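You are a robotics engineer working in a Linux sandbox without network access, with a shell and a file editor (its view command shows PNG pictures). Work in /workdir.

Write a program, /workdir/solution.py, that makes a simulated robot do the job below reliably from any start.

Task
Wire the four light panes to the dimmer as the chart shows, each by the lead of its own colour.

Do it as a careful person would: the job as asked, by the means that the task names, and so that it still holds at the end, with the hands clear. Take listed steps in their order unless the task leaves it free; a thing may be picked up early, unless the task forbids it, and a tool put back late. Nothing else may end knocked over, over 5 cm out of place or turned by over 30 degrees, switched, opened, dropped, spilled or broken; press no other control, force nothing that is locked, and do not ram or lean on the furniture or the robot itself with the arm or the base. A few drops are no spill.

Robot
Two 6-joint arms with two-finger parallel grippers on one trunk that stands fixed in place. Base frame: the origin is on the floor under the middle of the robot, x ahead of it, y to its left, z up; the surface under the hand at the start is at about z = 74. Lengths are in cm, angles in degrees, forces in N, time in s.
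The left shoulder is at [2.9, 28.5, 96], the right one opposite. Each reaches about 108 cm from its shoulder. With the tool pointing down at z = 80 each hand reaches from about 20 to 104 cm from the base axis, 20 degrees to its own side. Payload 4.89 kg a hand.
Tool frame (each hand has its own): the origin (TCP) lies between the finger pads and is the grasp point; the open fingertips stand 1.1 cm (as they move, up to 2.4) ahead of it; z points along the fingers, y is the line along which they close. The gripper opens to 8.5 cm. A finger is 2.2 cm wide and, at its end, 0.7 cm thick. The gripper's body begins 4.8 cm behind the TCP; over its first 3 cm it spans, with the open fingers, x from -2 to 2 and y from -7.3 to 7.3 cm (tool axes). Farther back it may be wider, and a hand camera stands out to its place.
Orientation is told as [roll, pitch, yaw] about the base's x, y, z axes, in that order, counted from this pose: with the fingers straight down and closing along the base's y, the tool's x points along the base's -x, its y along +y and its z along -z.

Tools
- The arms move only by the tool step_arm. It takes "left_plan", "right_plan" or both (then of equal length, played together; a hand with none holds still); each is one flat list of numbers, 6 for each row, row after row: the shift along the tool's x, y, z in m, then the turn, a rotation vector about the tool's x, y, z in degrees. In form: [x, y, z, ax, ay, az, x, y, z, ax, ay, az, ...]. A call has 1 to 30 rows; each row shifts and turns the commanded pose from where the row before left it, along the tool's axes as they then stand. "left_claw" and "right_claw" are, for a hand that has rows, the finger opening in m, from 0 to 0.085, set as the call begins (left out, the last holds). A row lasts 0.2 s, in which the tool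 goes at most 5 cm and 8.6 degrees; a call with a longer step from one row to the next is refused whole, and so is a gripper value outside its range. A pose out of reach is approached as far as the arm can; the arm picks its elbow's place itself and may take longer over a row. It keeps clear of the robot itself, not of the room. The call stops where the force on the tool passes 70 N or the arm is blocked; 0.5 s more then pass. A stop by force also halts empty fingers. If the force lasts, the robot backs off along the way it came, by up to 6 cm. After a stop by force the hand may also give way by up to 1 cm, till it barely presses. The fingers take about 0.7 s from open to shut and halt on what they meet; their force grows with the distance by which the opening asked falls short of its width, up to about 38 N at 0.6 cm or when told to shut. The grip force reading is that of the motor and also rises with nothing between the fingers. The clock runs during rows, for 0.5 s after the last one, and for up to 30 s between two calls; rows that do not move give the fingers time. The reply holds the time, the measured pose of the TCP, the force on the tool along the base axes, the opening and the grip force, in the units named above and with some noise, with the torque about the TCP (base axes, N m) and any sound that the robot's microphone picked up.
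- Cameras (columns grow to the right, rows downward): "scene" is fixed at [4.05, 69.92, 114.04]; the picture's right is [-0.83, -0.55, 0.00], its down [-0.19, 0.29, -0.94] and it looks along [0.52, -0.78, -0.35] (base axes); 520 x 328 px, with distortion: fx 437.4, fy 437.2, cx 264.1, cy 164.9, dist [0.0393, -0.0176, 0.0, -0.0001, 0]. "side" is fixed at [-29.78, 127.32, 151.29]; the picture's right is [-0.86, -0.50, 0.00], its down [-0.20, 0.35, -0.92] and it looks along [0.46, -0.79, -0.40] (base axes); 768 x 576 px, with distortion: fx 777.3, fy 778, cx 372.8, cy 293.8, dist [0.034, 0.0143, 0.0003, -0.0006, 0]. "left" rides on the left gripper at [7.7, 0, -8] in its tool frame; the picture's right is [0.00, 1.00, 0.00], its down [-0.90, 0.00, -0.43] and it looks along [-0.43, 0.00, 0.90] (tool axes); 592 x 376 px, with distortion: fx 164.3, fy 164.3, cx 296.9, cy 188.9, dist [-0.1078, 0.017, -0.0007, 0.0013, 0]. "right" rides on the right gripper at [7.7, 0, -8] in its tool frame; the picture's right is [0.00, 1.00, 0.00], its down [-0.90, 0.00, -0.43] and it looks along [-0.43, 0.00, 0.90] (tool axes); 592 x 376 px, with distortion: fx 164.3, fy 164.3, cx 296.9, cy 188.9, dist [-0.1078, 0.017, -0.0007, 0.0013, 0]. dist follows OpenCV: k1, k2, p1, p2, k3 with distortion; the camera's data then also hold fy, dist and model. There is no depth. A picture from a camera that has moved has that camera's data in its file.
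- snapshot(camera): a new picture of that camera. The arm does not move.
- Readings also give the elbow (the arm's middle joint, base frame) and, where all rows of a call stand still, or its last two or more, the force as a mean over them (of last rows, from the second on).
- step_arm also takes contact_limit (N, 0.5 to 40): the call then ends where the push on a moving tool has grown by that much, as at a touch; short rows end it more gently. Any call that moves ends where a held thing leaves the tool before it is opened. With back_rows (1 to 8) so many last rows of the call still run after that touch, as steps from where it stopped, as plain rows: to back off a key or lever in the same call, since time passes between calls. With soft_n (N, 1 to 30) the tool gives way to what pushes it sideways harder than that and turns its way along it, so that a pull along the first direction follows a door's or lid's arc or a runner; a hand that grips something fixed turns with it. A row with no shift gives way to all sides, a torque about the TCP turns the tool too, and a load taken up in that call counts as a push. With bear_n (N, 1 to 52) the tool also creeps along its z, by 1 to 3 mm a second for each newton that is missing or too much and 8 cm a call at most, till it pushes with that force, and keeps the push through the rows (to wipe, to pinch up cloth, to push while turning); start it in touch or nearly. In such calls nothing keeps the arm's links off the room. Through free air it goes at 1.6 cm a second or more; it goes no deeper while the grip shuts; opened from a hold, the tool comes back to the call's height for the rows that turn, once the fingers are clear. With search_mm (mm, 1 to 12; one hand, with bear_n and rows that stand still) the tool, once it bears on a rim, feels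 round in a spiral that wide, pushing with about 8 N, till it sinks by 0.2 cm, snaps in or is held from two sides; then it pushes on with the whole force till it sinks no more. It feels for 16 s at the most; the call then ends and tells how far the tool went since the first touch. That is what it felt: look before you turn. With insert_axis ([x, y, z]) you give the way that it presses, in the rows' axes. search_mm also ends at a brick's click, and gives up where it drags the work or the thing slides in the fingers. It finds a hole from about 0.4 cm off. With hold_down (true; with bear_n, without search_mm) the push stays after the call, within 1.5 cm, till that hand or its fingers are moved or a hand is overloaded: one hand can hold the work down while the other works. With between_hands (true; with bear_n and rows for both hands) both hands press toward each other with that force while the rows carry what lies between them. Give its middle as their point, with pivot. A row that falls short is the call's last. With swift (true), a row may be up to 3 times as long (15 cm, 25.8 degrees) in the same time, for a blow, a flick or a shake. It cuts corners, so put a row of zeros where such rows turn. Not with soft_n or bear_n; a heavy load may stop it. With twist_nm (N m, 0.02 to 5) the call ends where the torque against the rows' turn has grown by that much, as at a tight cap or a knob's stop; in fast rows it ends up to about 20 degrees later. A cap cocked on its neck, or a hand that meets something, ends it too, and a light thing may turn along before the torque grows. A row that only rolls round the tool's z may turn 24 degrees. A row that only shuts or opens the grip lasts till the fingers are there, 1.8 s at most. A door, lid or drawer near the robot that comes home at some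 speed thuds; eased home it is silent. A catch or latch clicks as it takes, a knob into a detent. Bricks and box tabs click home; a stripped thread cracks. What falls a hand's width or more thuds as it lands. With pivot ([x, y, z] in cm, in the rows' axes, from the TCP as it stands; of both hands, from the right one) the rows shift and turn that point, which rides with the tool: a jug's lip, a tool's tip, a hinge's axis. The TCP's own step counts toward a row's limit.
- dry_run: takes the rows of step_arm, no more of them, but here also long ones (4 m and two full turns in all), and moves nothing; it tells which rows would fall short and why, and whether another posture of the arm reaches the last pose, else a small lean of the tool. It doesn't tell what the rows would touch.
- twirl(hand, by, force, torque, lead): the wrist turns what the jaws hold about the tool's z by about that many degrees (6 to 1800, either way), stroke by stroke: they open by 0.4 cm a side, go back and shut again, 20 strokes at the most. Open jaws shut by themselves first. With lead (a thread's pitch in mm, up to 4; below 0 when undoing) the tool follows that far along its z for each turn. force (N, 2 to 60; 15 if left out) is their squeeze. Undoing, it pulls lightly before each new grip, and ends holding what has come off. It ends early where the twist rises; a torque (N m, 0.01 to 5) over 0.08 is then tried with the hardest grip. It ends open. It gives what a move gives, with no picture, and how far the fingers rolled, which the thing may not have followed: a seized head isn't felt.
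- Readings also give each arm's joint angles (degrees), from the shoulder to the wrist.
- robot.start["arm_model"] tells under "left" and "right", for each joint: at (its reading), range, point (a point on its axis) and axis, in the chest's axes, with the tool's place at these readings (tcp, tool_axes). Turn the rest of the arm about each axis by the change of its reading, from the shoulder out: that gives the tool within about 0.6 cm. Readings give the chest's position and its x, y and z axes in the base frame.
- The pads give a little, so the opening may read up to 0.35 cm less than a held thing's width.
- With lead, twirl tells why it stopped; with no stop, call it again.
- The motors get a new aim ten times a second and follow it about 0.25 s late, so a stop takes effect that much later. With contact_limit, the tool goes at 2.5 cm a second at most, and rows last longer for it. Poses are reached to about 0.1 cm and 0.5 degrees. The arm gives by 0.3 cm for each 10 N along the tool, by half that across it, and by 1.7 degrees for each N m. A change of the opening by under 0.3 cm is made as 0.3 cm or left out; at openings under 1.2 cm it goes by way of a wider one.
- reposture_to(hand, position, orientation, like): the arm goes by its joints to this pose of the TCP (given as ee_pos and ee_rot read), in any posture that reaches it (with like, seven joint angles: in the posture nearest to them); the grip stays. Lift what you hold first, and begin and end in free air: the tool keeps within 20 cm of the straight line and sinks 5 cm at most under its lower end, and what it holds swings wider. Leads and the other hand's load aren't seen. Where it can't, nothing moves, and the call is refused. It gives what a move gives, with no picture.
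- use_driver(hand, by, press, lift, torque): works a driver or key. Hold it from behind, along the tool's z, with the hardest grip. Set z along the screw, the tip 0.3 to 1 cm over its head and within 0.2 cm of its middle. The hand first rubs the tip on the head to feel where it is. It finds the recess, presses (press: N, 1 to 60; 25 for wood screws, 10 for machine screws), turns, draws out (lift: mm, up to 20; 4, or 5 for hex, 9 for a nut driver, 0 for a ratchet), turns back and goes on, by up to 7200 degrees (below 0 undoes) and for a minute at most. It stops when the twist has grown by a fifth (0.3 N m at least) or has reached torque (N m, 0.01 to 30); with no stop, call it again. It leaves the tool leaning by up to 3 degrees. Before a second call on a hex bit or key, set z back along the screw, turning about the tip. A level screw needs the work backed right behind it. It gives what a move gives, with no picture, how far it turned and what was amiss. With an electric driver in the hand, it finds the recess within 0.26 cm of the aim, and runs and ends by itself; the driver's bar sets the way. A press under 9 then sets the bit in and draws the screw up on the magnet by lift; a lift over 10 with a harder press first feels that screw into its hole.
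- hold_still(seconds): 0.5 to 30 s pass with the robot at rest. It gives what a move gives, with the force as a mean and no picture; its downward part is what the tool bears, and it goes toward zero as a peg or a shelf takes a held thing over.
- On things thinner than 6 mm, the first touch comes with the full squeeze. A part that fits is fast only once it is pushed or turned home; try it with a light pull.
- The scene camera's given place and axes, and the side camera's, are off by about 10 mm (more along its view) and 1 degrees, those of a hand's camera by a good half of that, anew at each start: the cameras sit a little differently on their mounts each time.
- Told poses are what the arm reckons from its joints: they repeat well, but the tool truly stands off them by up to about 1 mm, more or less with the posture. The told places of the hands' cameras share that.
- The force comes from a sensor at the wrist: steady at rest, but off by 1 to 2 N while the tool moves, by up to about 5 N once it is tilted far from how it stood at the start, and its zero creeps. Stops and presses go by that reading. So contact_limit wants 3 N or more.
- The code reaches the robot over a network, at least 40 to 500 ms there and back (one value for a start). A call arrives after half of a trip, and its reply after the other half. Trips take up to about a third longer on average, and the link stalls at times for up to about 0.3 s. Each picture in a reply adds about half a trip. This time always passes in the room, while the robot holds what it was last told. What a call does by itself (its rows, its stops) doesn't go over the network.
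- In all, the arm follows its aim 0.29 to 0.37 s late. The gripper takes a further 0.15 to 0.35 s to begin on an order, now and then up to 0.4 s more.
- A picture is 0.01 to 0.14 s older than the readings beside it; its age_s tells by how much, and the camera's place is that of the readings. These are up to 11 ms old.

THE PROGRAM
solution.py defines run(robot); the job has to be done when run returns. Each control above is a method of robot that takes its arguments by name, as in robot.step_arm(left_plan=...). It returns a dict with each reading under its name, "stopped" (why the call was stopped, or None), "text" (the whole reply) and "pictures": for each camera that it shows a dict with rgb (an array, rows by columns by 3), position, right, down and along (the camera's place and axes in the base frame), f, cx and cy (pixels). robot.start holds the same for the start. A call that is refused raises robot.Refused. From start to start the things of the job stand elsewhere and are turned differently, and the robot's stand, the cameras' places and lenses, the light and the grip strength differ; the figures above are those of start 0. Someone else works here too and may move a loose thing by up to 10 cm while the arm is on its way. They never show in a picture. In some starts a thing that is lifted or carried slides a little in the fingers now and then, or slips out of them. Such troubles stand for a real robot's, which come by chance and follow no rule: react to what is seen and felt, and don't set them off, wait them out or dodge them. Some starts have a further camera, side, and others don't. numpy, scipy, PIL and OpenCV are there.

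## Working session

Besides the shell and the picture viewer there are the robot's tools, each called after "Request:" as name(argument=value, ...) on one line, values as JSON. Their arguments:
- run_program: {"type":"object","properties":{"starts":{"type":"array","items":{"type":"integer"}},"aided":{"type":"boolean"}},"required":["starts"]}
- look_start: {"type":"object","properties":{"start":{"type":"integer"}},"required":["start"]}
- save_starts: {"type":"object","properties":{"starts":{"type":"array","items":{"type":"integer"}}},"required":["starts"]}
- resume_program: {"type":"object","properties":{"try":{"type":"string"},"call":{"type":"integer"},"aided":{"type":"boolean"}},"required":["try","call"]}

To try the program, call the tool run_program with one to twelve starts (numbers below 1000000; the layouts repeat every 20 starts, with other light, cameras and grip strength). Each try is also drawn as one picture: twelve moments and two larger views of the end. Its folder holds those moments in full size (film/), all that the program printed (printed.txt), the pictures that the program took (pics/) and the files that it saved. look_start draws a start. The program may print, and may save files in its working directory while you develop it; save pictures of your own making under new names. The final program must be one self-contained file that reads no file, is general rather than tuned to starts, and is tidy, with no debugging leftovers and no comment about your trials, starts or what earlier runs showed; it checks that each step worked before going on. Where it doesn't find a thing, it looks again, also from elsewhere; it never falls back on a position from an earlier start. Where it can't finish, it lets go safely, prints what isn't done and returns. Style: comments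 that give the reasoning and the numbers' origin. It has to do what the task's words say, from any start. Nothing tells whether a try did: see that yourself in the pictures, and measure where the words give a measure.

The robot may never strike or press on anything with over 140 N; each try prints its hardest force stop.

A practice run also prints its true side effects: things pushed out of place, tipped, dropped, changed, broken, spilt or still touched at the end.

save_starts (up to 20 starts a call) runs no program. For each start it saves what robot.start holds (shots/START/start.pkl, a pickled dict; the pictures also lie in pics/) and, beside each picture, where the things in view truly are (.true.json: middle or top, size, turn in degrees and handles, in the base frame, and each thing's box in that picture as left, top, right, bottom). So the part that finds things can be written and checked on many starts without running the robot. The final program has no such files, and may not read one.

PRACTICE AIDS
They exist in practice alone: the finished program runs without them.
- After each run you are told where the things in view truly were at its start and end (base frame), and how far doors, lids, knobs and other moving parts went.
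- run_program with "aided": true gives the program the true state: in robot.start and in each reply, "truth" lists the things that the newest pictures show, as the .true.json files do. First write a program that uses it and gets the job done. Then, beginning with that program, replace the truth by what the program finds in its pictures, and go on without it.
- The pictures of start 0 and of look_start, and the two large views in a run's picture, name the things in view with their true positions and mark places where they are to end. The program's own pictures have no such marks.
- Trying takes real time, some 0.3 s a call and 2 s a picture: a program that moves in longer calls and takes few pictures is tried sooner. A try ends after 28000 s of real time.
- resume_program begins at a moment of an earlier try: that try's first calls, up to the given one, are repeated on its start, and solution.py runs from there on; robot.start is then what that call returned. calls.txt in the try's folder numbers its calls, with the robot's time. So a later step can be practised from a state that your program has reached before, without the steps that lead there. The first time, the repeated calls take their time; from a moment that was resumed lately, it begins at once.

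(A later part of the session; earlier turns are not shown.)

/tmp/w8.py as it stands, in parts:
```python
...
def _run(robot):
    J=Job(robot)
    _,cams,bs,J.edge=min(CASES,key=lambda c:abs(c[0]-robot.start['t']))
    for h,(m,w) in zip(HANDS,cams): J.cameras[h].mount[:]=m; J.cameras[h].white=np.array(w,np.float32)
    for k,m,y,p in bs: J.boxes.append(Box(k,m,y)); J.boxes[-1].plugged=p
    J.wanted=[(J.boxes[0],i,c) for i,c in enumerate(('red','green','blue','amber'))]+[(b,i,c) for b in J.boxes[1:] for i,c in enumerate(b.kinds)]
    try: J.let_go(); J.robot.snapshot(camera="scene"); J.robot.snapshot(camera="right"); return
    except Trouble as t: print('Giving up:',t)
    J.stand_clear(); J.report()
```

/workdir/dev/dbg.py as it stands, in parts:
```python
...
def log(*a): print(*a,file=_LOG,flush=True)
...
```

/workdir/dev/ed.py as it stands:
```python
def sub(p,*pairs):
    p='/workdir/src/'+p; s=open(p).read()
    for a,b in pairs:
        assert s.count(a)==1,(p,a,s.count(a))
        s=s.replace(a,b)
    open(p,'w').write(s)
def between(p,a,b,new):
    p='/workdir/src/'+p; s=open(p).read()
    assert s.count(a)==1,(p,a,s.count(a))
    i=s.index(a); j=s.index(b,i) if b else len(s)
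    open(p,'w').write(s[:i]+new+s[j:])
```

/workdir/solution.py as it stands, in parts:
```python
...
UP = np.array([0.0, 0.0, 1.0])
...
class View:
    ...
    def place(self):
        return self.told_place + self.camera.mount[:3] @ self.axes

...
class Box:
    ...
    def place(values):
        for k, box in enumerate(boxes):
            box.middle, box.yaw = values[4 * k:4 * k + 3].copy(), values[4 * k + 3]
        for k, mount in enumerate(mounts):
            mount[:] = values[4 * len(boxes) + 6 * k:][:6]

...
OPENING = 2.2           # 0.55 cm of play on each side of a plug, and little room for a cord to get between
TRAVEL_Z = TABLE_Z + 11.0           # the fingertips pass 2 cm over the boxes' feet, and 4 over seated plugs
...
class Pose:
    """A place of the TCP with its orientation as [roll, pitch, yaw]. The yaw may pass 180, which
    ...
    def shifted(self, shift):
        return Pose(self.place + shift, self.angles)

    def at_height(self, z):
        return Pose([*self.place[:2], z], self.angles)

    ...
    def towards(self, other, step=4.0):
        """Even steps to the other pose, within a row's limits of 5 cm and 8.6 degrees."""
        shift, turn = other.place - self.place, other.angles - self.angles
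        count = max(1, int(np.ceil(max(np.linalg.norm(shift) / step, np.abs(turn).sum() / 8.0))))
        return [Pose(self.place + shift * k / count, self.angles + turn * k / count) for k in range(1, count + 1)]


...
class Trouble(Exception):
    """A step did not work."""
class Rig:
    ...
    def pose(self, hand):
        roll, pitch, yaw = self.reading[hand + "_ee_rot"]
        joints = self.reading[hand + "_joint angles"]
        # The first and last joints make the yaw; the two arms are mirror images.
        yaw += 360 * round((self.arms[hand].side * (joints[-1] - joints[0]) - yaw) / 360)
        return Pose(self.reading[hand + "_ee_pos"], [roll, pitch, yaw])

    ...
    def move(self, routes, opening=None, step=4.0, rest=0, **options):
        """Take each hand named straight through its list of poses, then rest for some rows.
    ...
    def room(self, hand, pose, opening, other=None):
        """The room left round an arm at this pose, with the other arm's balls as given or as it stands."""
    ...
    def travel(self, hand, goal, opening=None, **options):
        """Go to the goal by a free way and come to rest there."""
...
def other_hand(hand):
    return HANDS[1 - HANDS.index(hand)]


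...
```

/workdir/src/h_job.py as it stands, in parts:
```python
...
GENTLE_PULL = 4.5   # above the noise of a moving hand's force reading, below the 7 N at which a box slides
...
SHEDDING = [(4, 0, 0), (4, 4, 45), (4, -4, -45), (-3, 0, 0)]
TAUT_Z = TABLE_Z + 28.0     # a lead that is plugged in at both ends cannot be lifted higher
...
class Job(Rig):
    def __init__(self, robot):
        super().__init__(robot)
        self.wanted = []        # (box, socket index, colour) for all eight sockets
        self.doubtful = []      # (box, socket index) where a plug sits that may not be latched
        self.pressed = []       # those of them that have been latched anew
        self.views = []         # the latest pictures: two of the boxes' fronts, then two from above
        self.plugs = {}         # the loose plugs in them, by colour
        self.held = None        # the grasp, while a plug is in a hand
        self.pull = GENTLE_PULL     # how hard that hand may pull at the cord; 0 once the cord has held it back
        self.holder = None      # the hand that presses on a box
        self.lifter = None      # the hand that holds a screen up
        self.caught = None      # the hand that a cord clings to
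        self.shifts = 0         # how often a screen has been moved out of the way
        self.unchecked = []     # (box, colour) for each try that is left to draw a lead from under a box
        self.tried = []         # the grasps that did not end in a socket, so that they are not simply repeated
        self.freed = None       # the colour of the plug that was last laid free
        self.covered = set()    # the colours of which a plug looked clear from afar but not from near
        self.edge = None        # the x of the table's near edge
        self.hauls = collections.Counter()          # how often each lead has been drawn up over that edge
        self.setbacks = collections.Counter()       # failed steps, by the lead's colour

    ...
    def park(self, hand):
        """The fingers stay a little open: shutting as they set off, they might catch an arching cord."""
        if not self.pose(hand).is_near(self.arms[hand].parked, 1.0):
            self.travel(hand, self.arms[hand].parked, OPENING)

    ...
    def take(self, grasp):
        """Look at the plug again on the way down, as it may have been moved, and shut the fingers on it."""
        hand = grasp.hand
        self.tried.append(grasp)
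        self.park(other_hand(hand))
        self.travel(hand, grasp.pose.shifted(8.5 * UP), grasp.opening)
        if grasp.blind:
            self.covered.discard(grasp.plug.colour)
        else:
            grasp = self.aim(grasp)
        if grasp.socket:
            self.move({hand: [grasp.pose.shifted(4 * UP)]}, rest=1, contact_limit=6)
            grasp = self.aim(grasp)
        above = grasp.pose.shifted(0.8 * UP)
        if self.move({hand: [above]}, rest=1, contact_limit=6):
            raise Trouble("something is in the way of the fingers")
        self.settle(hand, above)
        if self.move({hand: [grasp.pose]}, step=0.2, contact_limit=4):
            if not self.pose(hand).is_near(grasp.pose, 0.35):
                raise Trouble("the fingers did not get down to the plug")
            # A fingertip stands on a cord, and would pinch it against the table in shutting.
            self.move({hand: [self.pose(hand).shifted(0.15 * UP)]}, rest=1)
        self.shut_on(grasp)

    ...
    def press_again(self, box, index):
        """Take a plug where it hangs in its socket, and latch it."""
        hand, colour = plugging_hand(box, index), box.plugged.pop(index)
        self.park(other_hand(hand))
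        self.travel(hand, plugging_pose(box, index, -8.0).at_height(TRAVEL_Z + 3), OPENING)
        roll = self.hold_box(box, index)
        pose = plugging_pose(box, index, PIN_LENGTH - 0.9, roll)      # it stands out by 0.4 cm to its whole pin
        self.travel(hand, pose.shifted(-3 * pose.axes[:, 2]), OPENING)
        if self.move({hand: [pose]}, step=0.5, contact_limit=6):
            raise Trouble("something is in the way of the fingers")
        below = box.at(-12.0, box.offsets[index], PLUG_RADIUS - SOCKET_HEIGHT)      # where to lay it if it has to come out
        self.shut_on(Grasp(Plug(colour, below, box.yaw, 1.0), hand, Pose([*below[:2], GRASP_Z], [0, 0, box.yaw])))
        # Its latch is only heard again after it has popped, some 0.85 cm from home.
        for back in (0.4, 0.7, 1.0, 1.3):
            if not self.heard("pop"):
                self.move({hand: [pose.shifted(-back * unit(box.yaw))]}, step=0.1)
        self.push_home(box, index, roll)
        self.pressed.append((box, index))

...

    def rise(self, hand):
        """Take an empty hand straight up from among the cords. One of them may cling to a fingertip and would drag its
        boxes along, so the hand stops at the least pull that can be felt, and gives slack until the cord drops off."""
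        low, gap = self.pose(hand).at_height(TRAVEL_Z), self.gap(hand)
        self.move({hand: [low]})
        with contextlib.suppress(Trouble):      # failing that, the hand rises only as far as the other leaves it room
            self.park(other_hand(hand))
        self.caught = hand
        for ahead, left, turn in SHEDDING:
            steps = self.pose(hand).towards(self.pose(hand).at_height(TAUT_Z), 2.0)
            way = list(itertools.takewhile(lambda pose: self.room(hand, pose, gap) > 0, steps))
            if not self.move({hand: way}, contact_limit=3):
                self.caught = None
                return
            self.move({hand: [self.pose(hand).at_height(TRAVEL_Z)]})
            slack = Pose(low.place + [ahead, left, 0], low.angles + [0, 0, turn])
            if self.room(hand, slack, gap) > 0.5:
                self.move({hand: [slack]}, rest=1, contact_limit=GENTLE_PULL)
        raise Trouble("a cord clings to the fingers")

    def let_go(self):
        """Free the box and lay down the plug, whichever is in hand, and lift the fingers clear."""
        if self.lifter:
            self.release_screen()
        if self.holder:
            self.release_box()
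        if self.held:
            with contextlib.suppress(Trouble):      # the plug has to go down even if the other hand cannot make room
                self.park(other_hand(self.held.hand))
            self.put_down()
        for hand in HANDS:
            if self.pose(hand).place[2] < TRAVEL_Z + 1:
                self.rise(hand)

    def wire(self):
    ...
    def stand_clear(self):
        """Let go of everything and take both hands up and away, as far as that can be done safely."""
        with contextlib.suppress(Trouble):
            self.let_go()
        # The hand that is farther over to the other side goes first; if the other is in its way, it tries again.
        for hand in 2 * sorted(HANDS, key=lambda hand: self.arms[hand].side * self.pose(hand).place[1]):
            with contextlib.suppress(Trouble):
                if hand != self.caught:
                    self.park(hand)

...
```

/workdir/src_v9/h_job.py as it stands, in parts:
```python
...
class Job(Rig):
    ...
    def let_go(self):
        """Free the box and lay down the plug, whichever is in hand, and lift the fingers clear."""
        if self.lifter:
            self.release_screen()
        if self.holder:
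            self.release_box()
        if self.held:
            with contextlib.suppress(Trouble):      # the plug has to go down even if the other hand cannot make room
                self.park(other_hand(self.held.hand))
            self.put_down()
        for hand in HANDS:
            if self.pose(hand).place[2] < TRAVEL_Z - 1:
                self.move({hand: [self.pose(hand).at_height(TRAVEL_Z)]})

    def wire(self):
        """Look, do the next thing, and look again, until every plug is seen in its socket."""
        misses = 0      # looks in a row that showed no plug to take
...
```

```bash
cd /workdir && python3 - <<'E'
import glob,re
tot=0
for f in sorted(glob.glob('runs/066_*/log.txt')):
    L=open(f).read().splitlines()
    rs=[l for l in L if "{'cl': 3}" in l]; tot+=len(rs)
    n=sum(l.startswith('> rise') for l in L)
    tops=[float(re.search(r'r \[[^,]*,[^,]*,([\d.]+)\]',l).group(1)) for l in rs]
    print(f[5:17],n,len(rs),'min top',min(tops),'thuds',sum('thud' in l for l in L))
    for l in rs:
        if 'STOP' in l: print('   ',l[:170])
    for i,l in enumerate(L):
        if 'thud' in l: print('\n'.join('      '+x[:170] for x in L[i-5:i+1]))
E
grep -v snap runs/066_start426/log.txt | awk '/#412 /,/#450 /' | cut -c1-200
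```

```text
066_start412 14 14 min top 101.92 thuds 0
066_start413 10 10 min top 101.92 thuds 0
066_start414 11 11 min top 101.92 thuds 0
066_start415 10 10 min top 101.9 thuds 0
066_start416 16 16 min top 101.9 thuds 0
066_start417 11 11 min top 101.94 thuds 0
066_start418 10 10 min top 101.93 thuds 0
066_start419 14 14 min top 101.96 thuds 0
066_start420 14 14 min top 101.94 thuds 0
066_start426 16 16 min top 101.92 thuds 1
        #439 t1011/874 L 2r [41.31,0.91,76.86] [0.2,0.1,-85.5] F[0.5,0.5,0.5] g2.19  
        #440 t1017/885 L 1r [41.33,0.93,76.86] [0.2,0.2,-85.5] F[0.9,0.5,-0.1] g1.11 {'left_claw': 0.0} 
      ! TROUBLE in draw_out : the right hand has no free way
      > put_down ()
        #441 t1018/887 L 2r [41.32,0.94,77.61] [-0.5,0.0,-85.4] F[0.9,0.8,-0.1] g1.11 {'cl': 4.5} 
        #442 t1020/891 L 6r [41.55,0.94,77.46] [0.6,0.1,-85.8] F[2.1,3.6,16.9] g0.21 {'cl': 4} STOP row 6 (left hand): limit heard: thud
066_start434 13 13 min top 101.96 thuds 0
066_start446 15 16 min top 101.47 thuds 0
      #486 t1246/1090 R 9r [39.55,-24.19,101.47] [-0.2,0.3,-65.2] F[0.8,2.0,-1.6] g2.16 {'cl': 3} STOP row 9 (right hand): limit
  #412 t940/792 R 3r [40.56,7.76,80.50] [0.3,0.1,121.7] F[-0.2,-0.1,0.5] g2.16 {'cl': 6} 
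< aim Grasp(right blue [40.36,8.00] h123 s0.84 to=('red', 1) [40.50,7.79,76.47] [0,0,123] o2.2) 
  #414 t943/795 R 2r [40.45,7.80,77.24] [0.0,-0.1,122.7] F[-0.3,-0.4,0.4] g2.16 {'cl': 6} 
  #415 t944/796 R 4r [40.58,7.85,76.49] [0.0,-0.1,122.7] F[-0.1,-0.8,0.7] g2.16 {'cl': 4} 
  #416 t946/797 R 1r [40.58,7.85,76.49] [0.0,-0.1,123.2] F[0.1,-0.8,0.6] g1.08 {'right_claw': 0.0} 
> plug_in (Box(red [57.14,-23.30,78.27] -7.1 [0]) 1)
  #417 t953/812 R 9r [41.51,0.72,86.04] [-0.2,-5.7,98.4] F[0.5,-0.1,-0.1] g1.08 {'cl': 4.5} 
  #418 t957/820 R 4r [42.49,-5.45,86.91] [0.2,-10.9,76.7] F[1.5,1.3,-0.3] g1.08 {'cl': 4.5} STOP row 4 (right hand): limit
  #419 t960/828 R 4r [41.55,0.71,85.98] [-0.1,-6.0,98.3] F[0.2,-0.7,-0.2] g1.08 {'cl': 10} 
! TROUBLE in carry : a cord holds the hand back
! TROUBLE in plug_in : a cord holds the hand back
> put_down ()
  #420 t964/837 R 5r [41.53,0.68,77.75] [-0.2,0.1,98.3] F[0.1,-0.4,0.6] g1.08 {'cl': 4.5} 
  #421 t966/840 R 6r [41.55,0.71,76.57] [-0.2,0.2,98.3] F[0.1,-0.4,0.4] g1.08 {'cl': 4} 
  #422 t968/842 R 1r [41.56,0.70,76.59] [0.2,-0.1,98.3] F[0.1,-0.5,0.5] g2.25 {'right_claw': 0.022} 
> rise (right)
  #423 t969/844 R 3r [41.54,0.67,84.94] [0.2,0.1,98.3] F[0.5,-0.3,-0.2] g2.25  
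  #424 t977/848 R 9r [41.49,0.69,102.07] [0.2,0.1,98.3] F[0.5,-0.5,-0.1] g2.25 {'cl': 3} 
  #425 t980/849 R 15r [36.04,-37.99,118.00] [-0.1,-0.2,0.1] F[0.2,-0.4,0.1] g2.25 {'right_claw': 0.022} 
> look_over ((47 14 24))
  #426 t984/850 L 12r [41.81,14.63,91.04] [0.0,-40.2,0.1] F[-0.6,1.1,0.4] g8.52 {'left_claw': 0.085} 
  #427 t987/851 R 12r [41.74,-13.24,91.01] [0.3,-39.7,-0.3] F[-2.6,-2.0,-2.2] g8.52 {'right_claw': 0.085} 
< follow_box True Box(white [57.77,0.67,78.26] -4.2 [1, 0, 3])
< follow_box True Box(red [57.09,-23.27,78.27] -7.2 [0])
< follow_box True Box(green [59.00,25.49,78.27] -13.2 [0, 1])
  #430 t992/856 R 8r [47.00,-13.31,98.01] [-0.2,-0.1,-0.1] F[-0.1,-0.2,-0.4] g8.52 {'right_claw': 0.085} 
  #431 t994/856 L 8r [47.02,14.67,98.00] [0.1,0.4,0.0] F[0.4,0.4,0.4] g8.52 {'left_claw': 0.085} 
> draw_out (Box(white [57.77,0.67,78.26] -4.2 [1, 0, 3]) blue [56.8,-6.9,74.1])
> take (Grasp(left blue [41.41,0.86] h94 s0.97 to=None [41.41,0.86,76.47] [0,0,-86] o2.2))
  #434 t1000/862 R 11r [36.06,-37.99,117.96] [0.0,0.0,0.0] F[0.1,-0.2,0.3] g2.19 {'right_claw': 0.022} 
  #435 t1003/863 L 13r [41.43,0.77,84.94] [0.0,-0.4,-85.5] F[0.3,0.4,0.6] g2.19 {'left_claw': 0.022} 
< aim Grasp(left blue [41.25,0.90] h94 s0.97 to=None [41.25,0.90,76.47] [0,0,-86] o2.2) 
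  #437 t1008/870 L 3r [41.22,0.94,77.22] [0.2,0.1,-85.5] F[0.7,0.2,1.1] g2.19 {'cl': 6} 
  #438 t1010/873 L 4r [41.31,0.93,76.73] [0.2,0.1,-85.5] F[0.1,0.3,1.4] g2.16 {'cl': 4} STOP row 4 (left hand): limit
  #439 t1011/874 L 2r [41.31,0.91,76.86] [0.2,0.1,-85.5] F[0.5,0.5,0.5] g2.19  
  #440 t1017/885 L 1r [41.33,0.93,76.86] [0.2,0.2,-85.5] F[0.9,0.5,-0.1] g1.11 {'left_claw': 0.0} 
! TROUBLE in draw_out : the right hand has no free way
> put_down ()
  #441 t1018/887 L 2r [41.32,0.94,77.61] [-0.5,0.0,-85.4] F[0.9,0.8,-0.1] g1.11 {'cl': 4.5} 
  #442 t1020/891 L 6r [41.55,0.94,77.46] [0.6,0.1,-85.8] F[2.1,3.6,16.9] g0.21 {'cl': 4} STOP row 6 (left hand): limit heard: thud
  #443 t1023/895 L 1r [41.58,0.96,77.48] [0.6,0.1,-85.9] F[0.4,-0.3,0.5] g2.19 {'left_claw': 0.022} 
> rise (left)
  #444 t1024/896 L 2r [41.31,1.00,84.33] [0.4,-0.3,-85.8] F[0.7,-0.5,0.1] g2.19  
  #445 t1032/898 L 9r [41.40,0.94,101.96] [0.3,-0.3,-85.9] F[0.9,-0.1,-0.1] g2.19 {'cl': 3} 
  #446 t1035/900 L 13r [35.89,37.88,118.17] [0.4,0.2,0.0] F[0.6,0.0,0.1] g2.19 {'left_claw': 0.022} 
> look_over ((47 14 24))
  #447 t1038/901 L 12r [41.89,14.61,91.07] [-0.2,-40.1,0.3] F[-0.9,0.7,0.2] g8.52 {'left_claw': 0.085} 
  #448 t1042/902 R 12r [41.79,-13.23,91.02] [0.2,-39.9,-0.1] F[-2.9,-2.3,-2.1] g8.52 {'right_claw': 0.085} 
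< follow_box True Box(white [57.76,0.67,78.27] -4.5 [1, 0, 3])
< follow_box True Box(red [57.13,-23.27,78.27] -7.0 [0])
< follow_box True Box(green [59.02,25.48,78.27] -13.2 [0, 1])
  #451 t1046/906 R 8r [46.96,-13.35,98.03] [-0.2,0.0,0.0] F[0.1,-0.8,-0.3] g8.52 {'right_claw': 0.085} 
  #452 t1049/907 L 8r [46.99,14.65,97.98] [0.2,-0.1,0.0] F[0.6,0.2,0.4] g8.52 {'left_claw': 0.085} 
> draw_out (Box(red [57.13,-23.27,78.27] -7.0 [0]) blue [58.0,-12.7,74.2])
> take (Grasp(left blue [35.72,-2.60] h159 s0.95 to=None [34.70,-2.21,76.47] [0,0,-21] o2.2))
  #455 t1054/912 R 11r [35.94,-38.00,117.94] [0.1,0.0,0.1] F[0.1,-0.3,0.1] g2.19 {'right_claw': 0.022} 
  #456 t1057/913 L 9r [34.68,-2.20,85.08] [-0.3,-0.1,-20.8] F[0.7,0.2,0.8] g2.25 {'left_claw': 0.022} 
< aim Grasp(left blue [35.74,-2.71] h160 s0.97 to=None [34.71,-2.32,76.47] [0,0,-21] o2.2) 
  #458 t1062/915 L 3r [34.71,-2.31,77.26] [0.2,0.3,-20.8] F[0.4,-0.1,0.6] g2.25 {'cl': 6} 
  #459 t1063/915 L 4r [34.74,-2.33,76.50] [0.2,-0.2,-21.3] F[0.4,0.5,0.7] g2.25 {'cl': 4} 
  #460 t1065/916 L 1r [34.74,-2.32,76.50] [0.2,-0.2,-21.3] F[0.5,0.3,0.4] g1.08 {'left_claw': 0.0} 
> lift_screen (right Box(red [57.13,-23.27,78.27] -7.0 [0]) [63.38,-24.03,93.80][0,0,83])
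  #461 t1068/919 R 13r [63.44,-24.09,99.08] [0.0,-0.1,82.8] F[0.0,-0.1,0.1] g4.47 {'right_claw': 0.045} 
  #462 t1071/920 R 3r [63.39,-24.03,93.77] [0.0,-0.1,82.8] F[0.1,-0.5,0.6] g4.47 {'cl': 5} 
  #463 t1073/921 R 1r [63.39,-24.03,93.77] [0.0,-0.1,82.7] F[0.1,-0.3,0.9] g1.41 {'right_claw': 0.0} 
  #464 t1075/925 R 7r [63.27,-24.01,95.27] [0.2,0.2,83.2] F[-0.5,-0.2,-11.7] g1.41  
> put_down (fn)
  #465 t1092/964 L 19r [32.79,15.69,77.60] [-0.4,-0.1,-21.3] F[0.2,-0.4,0.5] g1.08 {'cl': 4.5} 
  #466 t1094/967 L 6r [32.63,15.62,76.56] [0.1,0.0,-21.3] F[0.6,-0.3,0.7] g1.08 {'cl': 4} 
  #467 t1096/969 L 1r [32.65,15.61,76.56] [0.1,0.0,-21.3] F[0.6,-0.1,0.7] g2.25 {'left_claw': 0.022} 
< draw_out True 
> release_screen ()
  #468 t1099/974 R 11r [63.32,-24.05,93.83] [0.1,0.1,83.2] F[-0.2,-0.7,-11.8] g1.41 {'cl': 5} STOP row 10 (right hand): limit
  #469 t1100/976 R 1r [63.21,-23.99,93.84] [0.1,0.1,83.2] F[-0.4,-0.7,0.6] g4.47 {'right_claw': 0.045} 
  #470 t1102/977 R 4r [63.22,-24.01,99.00] [0.1,0.1,83.2] F[-0.4,-0.2,0.3] g4.47  
> rise (left)
  #471 t1103/978 L 3r [32.57,15.65,84.96] [0.1,-0.1,-21.3] F[0.6,-0.1,-0.4] g2.25  
  #472 t1107/979 R 13r [36.00,-38.08,117.89] [0.1,-0.1,0.1] F[0.0,-0.2,0.5] g2.16 {'right_claw': 0.022} 
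  #473 t1114/982 L 9r [32.58,15.59,102.02] [0.1,-0.1,-21.3] F[0.7,-0.3,0.2] g2.25 {'cl': 3} 
> look_over ((47 14 24))
  #474 t1117/983 L 10r [41.80,14.71,90.98] [0.2,-39.8,-0.3] F[-1.0,0.6,-0.4] g8.52 {'left_claw': 0.085} 
  #475 t1120/984 R 12r [41.78,-13.40,91.00] [0.0,-40.2,0.1] F[-3.0,-2.0,-1.7] g8.52 {'right_claw': 0.085} 
< follow_box True Box(white [57.74,0.67,78.28] -4.7 [1, 0, 3])
< follow_box True Box(red [57.15,-23.41,78.27] -6.6 [0])
< follow_box True Box(green [58.99,25.47,78.27] -13.2 [0, 1])
  #478 t1126/989 L 8r [47.02,14.70,98.03] [0.1,-0.2,0.0] F[0.8,0.0,0.1] g8.52 {'left_claw': 0.085} 
  #479 t1128/990 R 8r [46.99,-13.33,97.97] [0.0,0.1,0.2] F[-0.1,-0.6,0.1] g8.52 {'right_claw': 0.085} 
< pairings ((Plug(blue [33.05,15.29,74.55] h123 s0.99) white 2))
< grasp_for Grasp(right blue [33.05,15.29] h123 s0.99 to=('white', 2) [33.18,15.08,76.47] [0,0,123] o2.2) Plug(blue [33.05,15.29,74.55] h123 s0.99)
< choose Grasp(right blue [33.05,15.29] h123 s0.99 to=('white', 2) [33.18,15.08,76.47] [0,0,123] o2.2) 
> take (Grasp(right blue [33.05,15.29] h123 s0.99 to=('white', 2) [33.18,15.08,76.47] [0,0,123] o2.2))
  #482 t1133/994 L 11r [35.88,37.96,117.92] [-0.1,0.0,0.0] F[0.8,-0.4,0.9] g2.25 {'left_claw': 0.022} 
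  #483 t1137/996 R 18r [33.29,15.11,84.93] [0.0,0.1,122.7] F[-0.1,-0.9,0.7] g2.19 {'right_claw': 0.022} 
< aim Grasp(right blue [32.84,15.15] h123 s0.98 to=('white', 2) [32.97,14.94,76.47] [0,0,123] o2.2) 
  #485 t1141/998 R 3r [32.95,14.92,80.52] [0.1,0.1,123.1] F[0.4,-0.5,0.2] g2.19 {'cl': 6} 
< aim Grasp(right blue [32.80,15.13] h123 s0.96 to=('white', 2) [32.93,14.92,76.47] [0,0,123] o2.2) 
  #487 t1143/999 R 2r [32.94,14.93,77.26] [0.1,0.1,123.1] F[-0.2,-0.2,0.8] g2.19 {'cl': 6} 
  #488 t1145/1000 R 4r [32.95,14.97,76.42] [0.1,0.1,123.1] F[0.2,-0.2,0.7] g2.19 {'cl': 4} 
  #489 t1146/1001 R 1r [32.92,14.96,76.45] [-0.3,-0.1,123.1] F[0.0,-0.2,0.6] g1.08 {'right_claw': 0.0} 
> plug_in (Box(white [57.74,0.67,78.28] -4.7 [1, 0, 3]) 2)
  #490 t1152/1010 R 9r [35.84,11.28,86.14] [0.0,-6.2,97.6] F[0.0,0.0,0.2] g1.08 {'cl': 4.5} 
  #491 t1155/1013 R 5r [38.52,7.67,87.14] [-0.2,-11.9,71.9] F[0.2,0.0,0.2] g1.08 {'cl': 4.5} 
  #492 t1158/1016 R 4r [41.36,4.01,88.26] [-0.1,-18.0,46.4] F[-0.6,0.4,-0.6] g1.08 {'cl': 4.5} 
  #493 t1161/1020 R 4r [44.16,0.39,89.42] [-0.1,-24.0,20.8] F[-1.6,-1.0,-1.2] g1.08 {'cl': 4.5} 
  #494 t1163/1024 R 4r [47.06,-3.30,90.52] [0.0,-29.9,-4.7] F[-2.3,-1.4,-1.1] g1.08 {'cl': 4.5} 
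  #495 t1164/1025 R 1r [47.04,-3.30,90.41] [0.0,-29.9,-4.6] F[-2.6,-1.3,-0.9] g1.08 {'cl': 4.5} 
< follow_box True Box(white [57.79,0.63,78.27] -4.9 [1, 0, 3])
> hold_box (Box(white [57.79,0.63,78.27] -4.9 [1, 0, 3]) 2)
  #497 t1171/1032 L 20r [63.24,4.91,85.97] [-12.3,11.6,-7.4] F[0.5,-0.2,0.2] g0.0 {'left_claw': 0.0} 
  #498 t1173/1033 L 1r [63.16,4.72,83.73] [-12.3,11.6,-7.4] F[0.9,0.1,0.1] g0.0 {'cl': 6} 
  #499 t1174/1034 L 8r [63.22,4.79,83.18] [-12.2,12.1,-7.4] F[0.5,0.5,1.1] g0.0 {'cl': 4} STOP row 5 (left hand): limit
  #500 t1176/1036 L 5r [63.18,4.79,83.13] [-12.4,11.6,-7.4] F[-11.5,4.6,44.3] g0.0 {'bear_n': 45.0, 'hold_down': True, 'insert_axis': [-0.203, 0.208, 0.957]} 
  #501 t1179/1038 L 7r [63.13,4.82,83.12] [-12.7,10.2,-7.4] F[7.1,-1.3,44.3] g0.0 {'bear_n': 45.0, 'hold_down': True, 'insert_axis': [-0.203, 0.208, 0.957]} 
< hold_box 12.00 
  #502 t1182/1044 R 5r [52.26,-3.67,86.61] [0.0,-29.9,-4.7] F[-2.9,-1.4,-1.4] g1.08 {'cl': 4.5}  lF[7,-1,44]
> find_hole (Box(white [57.79,0.67,78.27] -5.0 [1, 0, 3]) 2 12.00)
  #504 t1185/1048 R 2r [52.85,-2.98,86.05] [4.1,-19.9,-5.2] F[-2.0,-1.0,-0.7] g1.08 {'cl': 4.5}  lF[7,-1,45]
  #505 t1186/1050 R 2r [53.24,-2.35,85.53] [7.7,-10.0,-4.7] F[-0.8,-0.7,-0.2] g1.08 {'cl': 4.5}  lF[7,-1,45]
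  #506 t1187/1052 R 2r [53.85,-1.68,85.03] [12.3,0.0,-5.2] F[0.1,-0.3,0.6] g1.08 {'cl': 4.5}  lF[7,-1,45]
  #507 t1190/1058 R 3r [53.83,-1.74,80.12] [11.8,0.0,-4.6] F[-0.2,-0.1,0.6] g1.08 {'cl': 4.5}  lF[7,-1,45]
  #508 t1191/1059 R 1r [54.06,-1.72,80.11] [12.3,-0.2,-5.2] F[0.1,0.1,0.3] g1.08 {'cl': 12}  lF[7,-1,44]
  #509 t1194/1066 R 14r [55.36,-1.87,80.08] [11.9,0.5,-4.9] F[-6.1,0.5,0.9] g1.08 {'cl': 11}  lF[8,-1,45]
> push_home (Box(white [57.79,0.67,78.27] -5.0 [1, 0, 3]) 2 12.00)
  #510 t1196/1068 R 3r [55.45,-1.87,80.06] [12.0,0.3,-4.9] F[-10.5,-0.7,1.8] g1.08   lF[7,-1,44]
  #511 t1197/1070 R 3r [55.49,-1.89,80.04] [12.0,-0.2,-4.7] F[-12.7,0.7,2.1] g1.08   lF[8,-1,44]
  #513 t1200/1074 R 1r [56.11,-1.88,80.14] [12.2,-0.4,-5.1] F[0.1,-0.1,0.6] g2.25 {'right_claw': 0.022}  lF[7,-1,44]
  #514 t1202/1075 R 4r [55.27,-2.31,82.62] [11.8,-0.4,-5.1] F[0.3,-0.1,0.1] g2.25   lF[7,-1,44]
  #515 t1203/1076 L 3r [62.46,4.94,85.40] [-12.2,12.1,-7.4] F[0.6,-0.1,-0.1] g0.0  
  #516 t1204/1077 R 1r [52.30,-2.08,84.85] [11.8,-0.4,-5.1] F[0.8,-0.2,1.0] g2.25  
> rise (left)
  #517 t1205/1077 L 1r [62.51,4.92,84.95] [-12.2,12.1,-7.4] F[0.6,-0.1,1.1] g0.0  
  #518 t1210/1079 R 16r [35.84,-38.06,117.96] [0.1,0.2,-0.2] F[0.2,-0.2,0.5] g2.25 {'right_claw': 0.022} 
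  #519 t1218/1083 L 9r [62.43,4.93,101.99] [-12.2,12.1,-7.4] F[0.7,0.0,0.0] g0.0 {'cl': 3} 
> look_over ((47 14 24))
  #520 t1221/1084 L 11r [41.82,14.64,90.91] [0.0,-40.0,0.3] F[-0.5,0.4,-0.3] g8.49 {'left_claw': 0.085} 
  #521 t1224/1085 R 12r [41.91,-13.27,91.06] [-0.1,-40.5,0.3] F[-3.8,-1.6,-1.8] g8.49 {'right_claw': 0.085} 
< follow_box True Box(white [57.73,0.65,78.26] -5.0 [1, 0, 3, 2])
< follow_box True Box(red [57.16,-23.43,78.27] -6.6 [0])
< follow_box True Box(green [59.03,25.53,78.27] -13.2 [0, 1])
  #524 t1230/1090 R 8r [47.01,-13.48,97.98] [0.1,0.0,-0.1] F[-0.3,0.1,0.2] g8.49 {'right_claw': 0.085} 
  #525 t1232/1091 L 8r [46.96,14.66,98.00] [-0.1,-0.1,-0.1] F[0.7,0.2,0.4] g8.49 {'left_claw': 0.085} 
< pairings ((Plug(blue [38.54,3.06,74.55] h-6 s0.86) red 1))
< grasp_for Grasp(left blue [38.54,3.06] h-6 s0.86 to=None [39.63,2.94,76.47] [0,0,-6] o2.2) Plug(blue [38.54,3.06,74.55] h-6 s0.86)
< choose Grasp(left blue [38.54,3.06] h-6 s0.86 to=None [39.63,2.94,76.47] [0,0,-6] o2.2) 
> haul_in (red)
< haul_in False 
> haul_in (amber)
< haul_in False 
> haul_in (green)
< haul_in False 
> haul_in (blue)
< haul_in False 
> take (Grasp(left blue [38.54,3.06] h-6 s0.86 to=None [39.63,2.94,76.47] [0,0,-6] o2.2))
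  #528 t1237/1096 R 11r [36.12,-37.88,118.07] [0.0,0.3,-0.1] F[-0.1,0.1,0.3] g2.25 {'right_claw': 0.022} 
  #529 t1240/1097 L 7r [39.58,2.89,85.05] [0.0,0.0,-6.2] F[0.7,0.0,0.5] g2.28 {'left_claw': 0.022} 
< aim Grasp(left blue [38.64,3.05] h-6 s0.88 to=None [39.73,2.93,76.47] [0,0,-6] o2.2) 
  #531 t1244/1100 L 3r [39.74,3.01,77.23] [0.0,0.0,-5.7] F[0.6,-0.4,0.4] g2.28 {'cl': 6} 
  #532 t1246/1101 L 4r [39.75,2.88,76.47] [0.0,0.1,-6.2] F[0.3,0.1,0.8] g2.28 {'cl': 4} 
  #533 t1247/1102 L 1r [39.76,2.88,76.48] [0.0,0.1,-6.2] F[0.6,0.1,0.7] g1.08 {'left_claw': 0.0} 
> put_down ()
  #534 t1260/1123 L 11r [43.77,2.88,77.65] [0.0,0.1,-6.2] F[0.6,-0.4,0.7] g1.08 {'cl': 4.5} 
  #535 t1262/1126 L 6r [43.81,2.90,76.53] [0.0,0.1,-6.2] F[0.4,-0.4,0.8] g1.08 {'cl': 4} 
  #536 t1263/1127 L 1r [43.81,2.90,76.54] [0.0,0.1,-6.2] F[0.0,-0.5,0.8] g2.25 {'left_claw': 0.022} 
> rise (left)
  #537 t1265/1128 L 3r [43.76,2.92,85.01] [0.0,0.0,-6.2] F[1.0,-0.1,-0.4] g2.25  
  #538 t1272/1130 L 9r [43.68,2.98,102.06] [0.0,0.0,-6.2] F[0.5,-0.2,-0.2] g2.25 {'cl': 3} 
> look_over ((47 14 24))
  #539 t1275/1131 L 8r [41.79,14.57,90.94] [0.1,-40.2,-0.2] F[-1.3,0.3,0.1] g8.52 {'left_claw': 0.085} 
  #540 t1278/1131 R 12r [41.67,-13.39,90.94] [0.2,-39.9,-0.1] F[-3.3,-1.6,-1.2] g8.52 {'right_claw': 0.085} 
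< follow_box True Box(white [57.73,0.65,78.26] -4.9 [1, 0, 3, 2])
< follow_box True Box(red [57.18,-23.46,78.27] -6.4 [0])
< follow_box True Box(green [59.00,25.49,78.27] -13.3 [0, 1])
  #543 t1283/1136 L 8r [47.00,14.66,98.05] [-0.3,0.0,0.0] F[1.0,-0.4,0.2] g8.52 {'left_claw': 0.085} 
  #544 t1286/1137 R 8r [47.07,-13.30,98.02] [-0.2,0.1,0.1] F[-0.3,0.1,0.3] g8.52 {'right_claw': 0.085} 
< pairings ((Plug(blue [42.51,3.07,74.55] h-10 s0.98) red 1))
< grasp_for Grasp(right blue [42.51,3.07] h-10 s0.98 to=('red', 1) [42.27,3.12,76.47] [0,0,-10] o2.2) Plug(blue [42.51,3.07,74.55] h-10 s0.98)
< choose Grasp(right blue [42.51,3.07] h-10 s0.98 to=('red', 1) [42.27,3.12,76.47] [0,0,-10] o2.2) 
> take (Grasp(right blue [42.51,3.07] h-10 s0.98 to=('red', 1) [42.27,3.12,76.47] [0,0,-10] o2.2))
  #547 t1290/1140 L 11r [35.95,37.88,118.07] [0.2,0.0,0.0] F[0.4,-0.4,-0.1] g2.25 {'left_claw': 0.022} 
  #548 t1293/1140 R 8r [42.23,3.16,84.98] [0.0,0.1,-10.5] F[-0.1,-0.3,1.1] g2.16 {'right_claw': 0.022} 
< aim Grasp(right blue [42.51,3.07] h-10 s0.98 to=('red', 1) [42.27,3.12,76.47] [0,0,-10] o2.2) 
  #550 t1296/1142 R 3r [42.26,3.07,80.54] [0.0,0.1,-10.5] F[-0.5,-0.3,1.6] g2.16 {'cl': 6} 
< aim Grasp(right blue [42.56,3.07] h-10 s0.98 to=('red', 1) [42.31,3.11,76.47] [0,0,-10] o2.2) 
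  #552 t1298/1143 R 2r [42.27,3.08,77.24] [0.0,0.1,-10.5] F[0.2,0.1,1.0] g2.16 {'cl': 6} 
  #553 t1300/1144 R 4r [42.37,3.15,76.45] [0.3,-0.4,-10.5] F[-0.2,-0.6,0.7] g2.16 {'cl': 4} 
  #554 t1302/1145 R 1r [42.38,3.16,76.47] [0.3,-0.5,-10.5] F[0.0,-0.4,0.7] g1.08 {'right_claw': 0.0} 
> plug_in (Box(red [57.18,-23.46,78.27] -6.4 [0]) 1)
  #555 t1310/1162 R 10r [43.52,-6.50,86.60] [-0.1,-9.0,-9.2] F[-1.0,0.1,-0.7] g1.08 {'cl': 4.5} 
  #556 t1315/1172 R 5r [44.49,-16.26,88.25] [0.2,-17.7,-8.3] F[-1.3,-0.2,-0.7] g1.08 {'cl': 4.5} 
  #557 t1319/1184 R 5r [45.62,-26.05,89.85] [0.3,-26.7,-6.8] F[-2.1,-0.6,-0.9] g1.08 {'cl': 4.5} 
  #558 t1322/1190 R 3r [46.04,-29.82,90.44] [-0.2,-30.0,-6.5] F[-2.4,-0.4,-1.6] g1.08 {'cl': 4.5} 
< follow_box False Box(red [57.18,-23.46,78.27] -6.4 [0])
  #560 t1326/1197 R 4r [46.59,-24.87,90.47] [-0.3,-30.0,-6.0] F[-2.8,-1.5,-0.9] g1.08 {'cl': 4.5} 
< follow_box True Box(red [57.16,-23.44,78.27] -6.4 [0])
> hold_box (Box(red [57.16,-23.44,78.27] -6.4 [0]) 1)
  #562 t1332/1204 L 20r [59.44,-17.76,85.58] [8.2,-32.6,-63.5] F[-1.4,0.8,-0.2] g0.0 {'left_claw': 0.0} 
  #563 t1334/1205 L 1r [59.28,-17.77,83.35] [8.2,-32.6,-63.5] F[-1.8,0.4,-0.5] g0.0 {'cl': 6} 
  #564 t1335/1206 L 7r [59.38,-17.83,83.23] [8.1,-32.6,-63.5] F[-1.7,0.9,0.4] g0.0 {'cl': 4} STOP row 3 (left hand): limit
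  #565 t1337/1208 L 5r [59.34,-17.80,83.18] [8.6,-33.7,-63.8] F[-7.6,6.7,42.5] g0.0 {'bear_n': 45.0, 'hold_down': True, 'insert_axis': [0.538, -0.118, 0.835]} 
  #566 t1339/1210 L 6r [59.26,-17.76,83.17] [9.5,-34.8,-64.3] F[7.7,-1.2,45.6] g0.0 {'bear_n': 45.0, 'hold_down': True, 'insert_axis': [0.538, -0.118, 0.835]} 
< hold_box -0.00 
  #567 t1343/1222 R 6r [51.22,-30.40,86.65] [-0.3,-30.1,-6.1] F[-2.5,-0.6,-1.2] g1.08 {'cl': 4.5}  lF[8,-1,46]
  #569 t1347/1231 R 4r [51.81,-25.52,86.69] [0.4,-29.8,-7.0] F[-2.4,-1.5,-1.3] g1.08 {'cl': 4.5}  lF[7,-1,46]
> find_hole (Box(red [57.16,-23.42,78.27] -6.6 [0]) 1 -0.00)
  #571 t1348/1237 R 1r [52.05,-26.11,86.28] [0.4,-22.5,-7.0] F[-1.7,-0.6,-1.1] g1.08 {'cl': 4.5}  lF[7,-2,46]
  #572 t1349/1240 R 2r [52.41,-26.76,85.88] [0.1,-14.7,-6.5] F[-1.3,-0.6,-0.4] g1.08 {'cl': 4.5}  lF[6,-1,46]
  #573 t1350/1243 R 1r [52.53,-27.38,85.37] [0.2,-7.7,-7.0] F[-0.7,-0.1,-0.2] g1.08 {'cl': 4.5}  lF[6,-1,46]
  #574 t1352/1246 R 2r [52.90,-28.08,84.98] [-0.2,0.1,-6.5] F[-0.4,0.8,0.5] g1.08 {'cl': 4.5}  lF[6,-2,46]
  #575 t1354/1252 R 3r [52.80,-28.11,80.19] [-0.1,0.1,-6.5] F[-0.1,0.2,1.2] g1.08 {'cl': 4.5}  lF[7,-2,45]
  #576 t1355/1254 R 1r [53.14,-28.05,80.20] [0.3,0.0,-6.5] F[0.0,0.1,0.4] g1.08 {'cl': 12}  lF[6,-1,46]
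  #577 t1359/1262 R 13r [54.54,-28.29,80.17] [-0.2,0.2,-6.9] F[-3.4,-1.8,0.4] g1.08 {'cl': 11}  lF[7,-1,46]
> push_home (Box(red [57.16,-23.42,78.27] -6.6 [0]) 1 -0.00)
  #578 t1360/1264 R 3r [54.60,-28.34,80.15] [0.1,-0.1,-6.4] F[-6.8,0.4,0.2] g1.08   lF[7,-1,45]
  #579 t1362/1265 R 3r [54.70,-28.35,80.14] [0.0,0.3,-6.5] F[-9.9,-0.6,2.1] g1.08   lF[7,-1,46]
  #580 t1363/1268 R 3r [54.77,-28.37,80.15] [0.0,-0.1,-6.5] F[-12.8,0.3,2.1] g1.08   lF[7,-2,45]
  #581 t1364/1270 R 3r [54.86,-28.36,80.16] [-0.2,0.4,-6.6] F[-14.3,1.1,2.7] g1.08   lF[7,-2,45]
  #583 t1368/1274 R 1r [55.26,-28.42,80.13] [0.3,-0.5,-6.6] F[-0.2,0.4,0.9] g2.25 {'right_claw': 0.022}  lF[6,-1,46]
  #584 t1370/1275 R 4r [54.62,-28.28,82.70] [0.2,-1.0,-6.6] F[-0.1,0.1,-0.1] g2.25   lF[7,-1,46]
  #585 t1371/1277 L 3r [58.94,-17.67,85.06] [8.0,-32.4,-63.4] F[-1.9,0.4,-0.8] g0.0  
  #586 t1372/1277 R 1r [51.70,-27.96,85.03] [0.2,-1.1,-6.6] F[0.1,-0.6,0.2] g2.25  
> rise (left)
  #587 t1373/1278 L 1r [58.99,-17.71,84.99] [7.9,-32.4,-63.4] F[-1.3,0.5,-0.3] g0.0  
  #588 t1376/1279 R 12r [36.12,-38.00,118.05] [0.1,0.3,-0.3] F[-0.2,0.5,0.1] g2.25 {'right_claw': 0.022} 
  #589 t1384/1283 L 9r [58.93,-17.67,102.03] [7.9,-32.4,-63.4] F[-1.2,0.6,-0.6] g0.0 {'cl': 3} 
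> look_over ((47 14 24))
  #590 t1387/1284 L 12r [41.85,14.73,90.95] [0.0,-39.8,-0.4] F[-0.9,0.1,0.0] g8.52 {'left_claw': 0.085} 
  #591 t1391/1285 R 12r [41.77,-13.34,91.01] [-0.2,-40.2,0.3] F[-3.2,-1.4,-1.1] g8.52 {'right_claw': 0.085} 
< follow_box True Box(white [57.69,0.65,78.26] -5.1 [1, 0, 3, 2])
< follow_box True Box(red [57.07,-23.43,78.27] -6.6 [0, 1])
< follow_box True Box(green [58.99,25.45,78.27] -13.3 [0, 1])
  #594 t1396/1290 R 8r [47.00,-13.41,97.94] [0.1,0.1,0.2] F[0.2,-0.2,0.6] g8.52 {'right_claw': 0.085} 
  #595 t1398/1291 L 8r [46.94,14.68,98.07] [0.0,-0.4,0.0] F[0.6,-0.7,0.4] g8.52 {'left_claw': 0.085} 
> inspect ()
  #598 t1402/1293 R 11r [35.79,-37.88,118.02] [0.3,-0.1,-0.3] F[0.3,0.2,0.4] g2.16 {'right_claw': 0.022} 
  #599 t1404/1294 L 8r [64.00,0.15,99.19] [-0.4,0.2,-4.9] F[0.6,-0.3,0.3] g8.52 {'left_claw': 0.085} 
  standout white 1 -0.05 0.98
  standout white 0 0.05 0.97
  standout white 3 -0.00 0.99
  standout white 2 -0.05 0.97
  #601 t1409/1296 L 15r [35.86,37.85,118.20] [0.1,0.1,0.0] F[0.5,-0.5,0.1] g2.25 {'left_claw': 0.022} 
  #602 t1412/1297 R 11r [63.22,-24.14,99.12] [-0.3,0.2,-6.5] F[0.4,0.0,0.6] g8.52 {'right_claw': 0.085} 
  standout red 0 -0.20 0.95
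  standout red 1 -0.10 0.98
  #604 t1415/1299 R 11r [35.92,-38.02,117.98] [0.0,-0.1,0.0] F[0.2,-0.2,0.0] g2.25 {'right_claw': 0.022} 
  #605 t1418/1300 L 12r [65.06,24.08,99.25] [0.2,0.0,-13.1] F[-0.2,-0.4,0.4] g8.52 {'left_claw': 0.085} 
  standout green 0 0.00 0.98
  standout green 1 -0.15 0.98
  #607 t1422/1302 L 12r [36.01,38.07,117.94] [-0.1,-0.1,-0.2] F[0.6,-0.7,-0.2] g2.19 {'left_claw': 0.022} 
```

View /workdir/runs/066_start420/film.png

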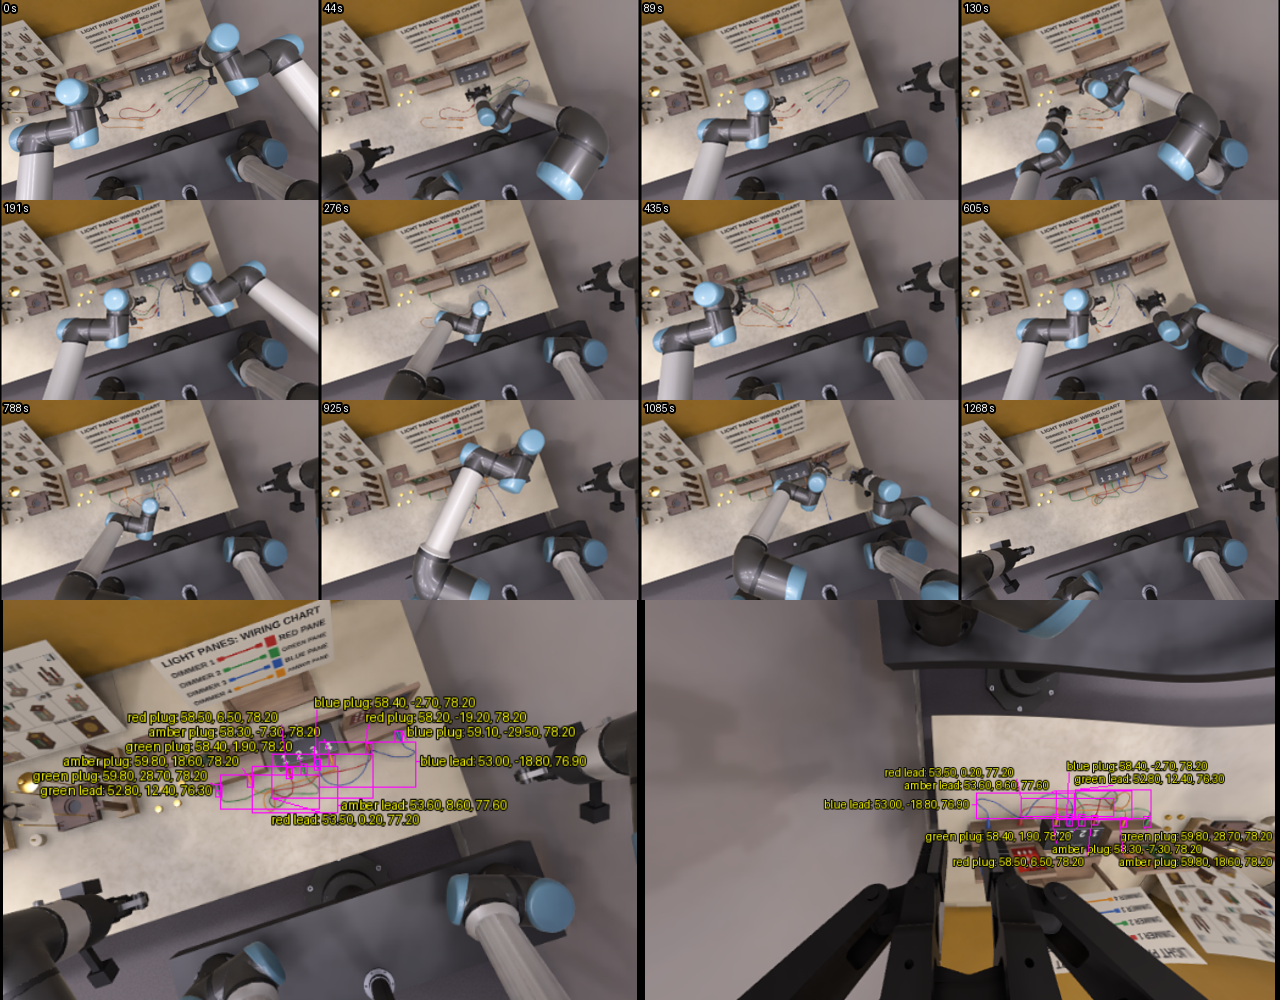

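```bash
cd /workdir && PYTHONPATH=dev python3 - <<'E'
from ed import *
between('h_job.py','    def rise(self, hand):','    def let_go(self):',
'''    def rise(self):
        """Take the empty hand straight up from among the cords. One of them may cling to a fingertip and would drag its
        boxes along, so the hand stops at the least pull that can be felt, and gives slack until the cord drops off."""
        hand = self.among_cords
        low, gap = self.pose(hand).at_height(TRAVEL_Z), self.gap(hand)
        with contextlib.suppress(Trouble):      # failing that, the hand rises only as far as the other leaves it room
            self.park(other_hand(hand))
        for ahead, left, turn in SHEDDING:
            steps = self.pose(hand).towards(self.pose(hand).at_height(TAUT_Z), 2.0)
            way = list(itertools.takewhile(lambda pose: self.room(hand, pose, gap) > 0, steps))
            if not self.move({hand: way}, contact_limit=3):
                self.among_cords = None
                return
            self.move({hand: [self.pose(hand).at_height(TRAVEL_Z)]})
            slack = Pose(low.place + [ahead, left, 0], low.angles + [0, 0, turn])
            if self.room(hand, slack, gap) > 0.5:
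                self.move({hand: [slack]}, rest=1, contact_limit=GENTLE_PULL)
        raise Trouble("a cord clings to the fingers")

''')
sub('h_job.py',
("""            if self.pose(hand).place[2] < TRAVEL_Z + 1:
                self.rise(hand)
""",
"""            if self.pose(hand).place[2] < TRAVEL_Z - 1:
                self.move({hand: [self.pose(hand).at_height(TRAVEL_Z)]})
        if self.among_cords:
            self.rise()
"""),
("""        self.caught = None      # the hand that a cord clings to
""","""        self.among_cords = None     # the hand that has been down among the cords, until it is known to be free of them
"""),
("if hand != self.caught:","if hand != self.among_cords:"),
("""        above = grasp.pose.shifted(0.8 * UP)
""","""        above, self.among_cords = grasp.pose.shifted(0.8 * UP), hand
"""),
("""        self.travel(hand, pose.shifted(-3 * pose.axes[:, 2]), OPENING)
""","""        self.travel(hand, pose.shifted(-3 * pose.axes[:, 2]), OPENING)
        self.among_cords = hand
"""),
)
E
dev/mk.sh; diff final_057.py solution.py; dev/mk.sh dev/dbg.py /tmp/w8.py; sed -i 's/try: J.let_go()/try: J.among_cords="right"; J.let_go()/' solution.py
```

```text
1050a1051,1054
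> # How a hand sheds a cord that clings to it: (ahead, left, turn). The cords are fast at the boxes, so ahead they go slack.
> SHEDDING = [(4, 0, 0), (4, 4, 45), (4, -4, -45), (-3, 0, 0)]
> TAUT_Z = TABLE_Z + 28.0     # a lead that is plugged in at both ends cannot be lifted higher
> 
1066a1071
>         self.among_cords = None     # the hand that has been down among the cords, until it is known to be free of them
1321c1326
<         above = grasp.pose.shifted(0.8 * UP)
---
>         above, self.among_cords = grasp.pose.shifted(0.8 * UP), hand
1635a1641
>         self.among_cords = hand
1648a1655,1673
>     def rise(self):
>         """Take the empty hand straight up from among the cords. One of them may cling to a fingertip and would drag its
>         boxes along, so the hand stops at the least pull that can be felt, and gives slack until the cord drops off."""
>         hand = self.among_cords
>         low, gap = self.pose(hand).at_height(TRAVEL_Z), self.gap(hand)
>         with contextlib.suppress(Trouble):      # failing that, the hand rises only as far as the other leaves it room
>             self.park(other_hand(hand))
>         for ahead, left, turn in SHEDDING:
>             steps = self.pose(hand).towards(self.pose(hand).at_height(TAUT_Z), 2.0)
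>             way = list(itertools.takewhile(lambda pose: self.room(hand, pose, gap) > 0, steps))
>             if not self.move({hand: way}, contact_limit=3):
>                 self.among_cords = None
>                 return
>             self.move({hand: [self.pose(hand).at_height(TRAVEL_Z)]})
>             slack = Pose(low.place + [ahead, left, 0], low.angles + [0, 0, turn])
>             if self.room(hand, slack, gap) > 0.5:
>                 self.move({hand: [slack]}, rest=1, contact_limit=GENTLE_PULL)
>         raise Trouble("a cord clings to the fingers")
> 
1661a1687,1688
>         if self.among_cords:
>             self.rise()
1714c1741,1742
<                 self.park(hand)
---
>                 if hand != self.among_cords:
>                     self.park(hand)
```

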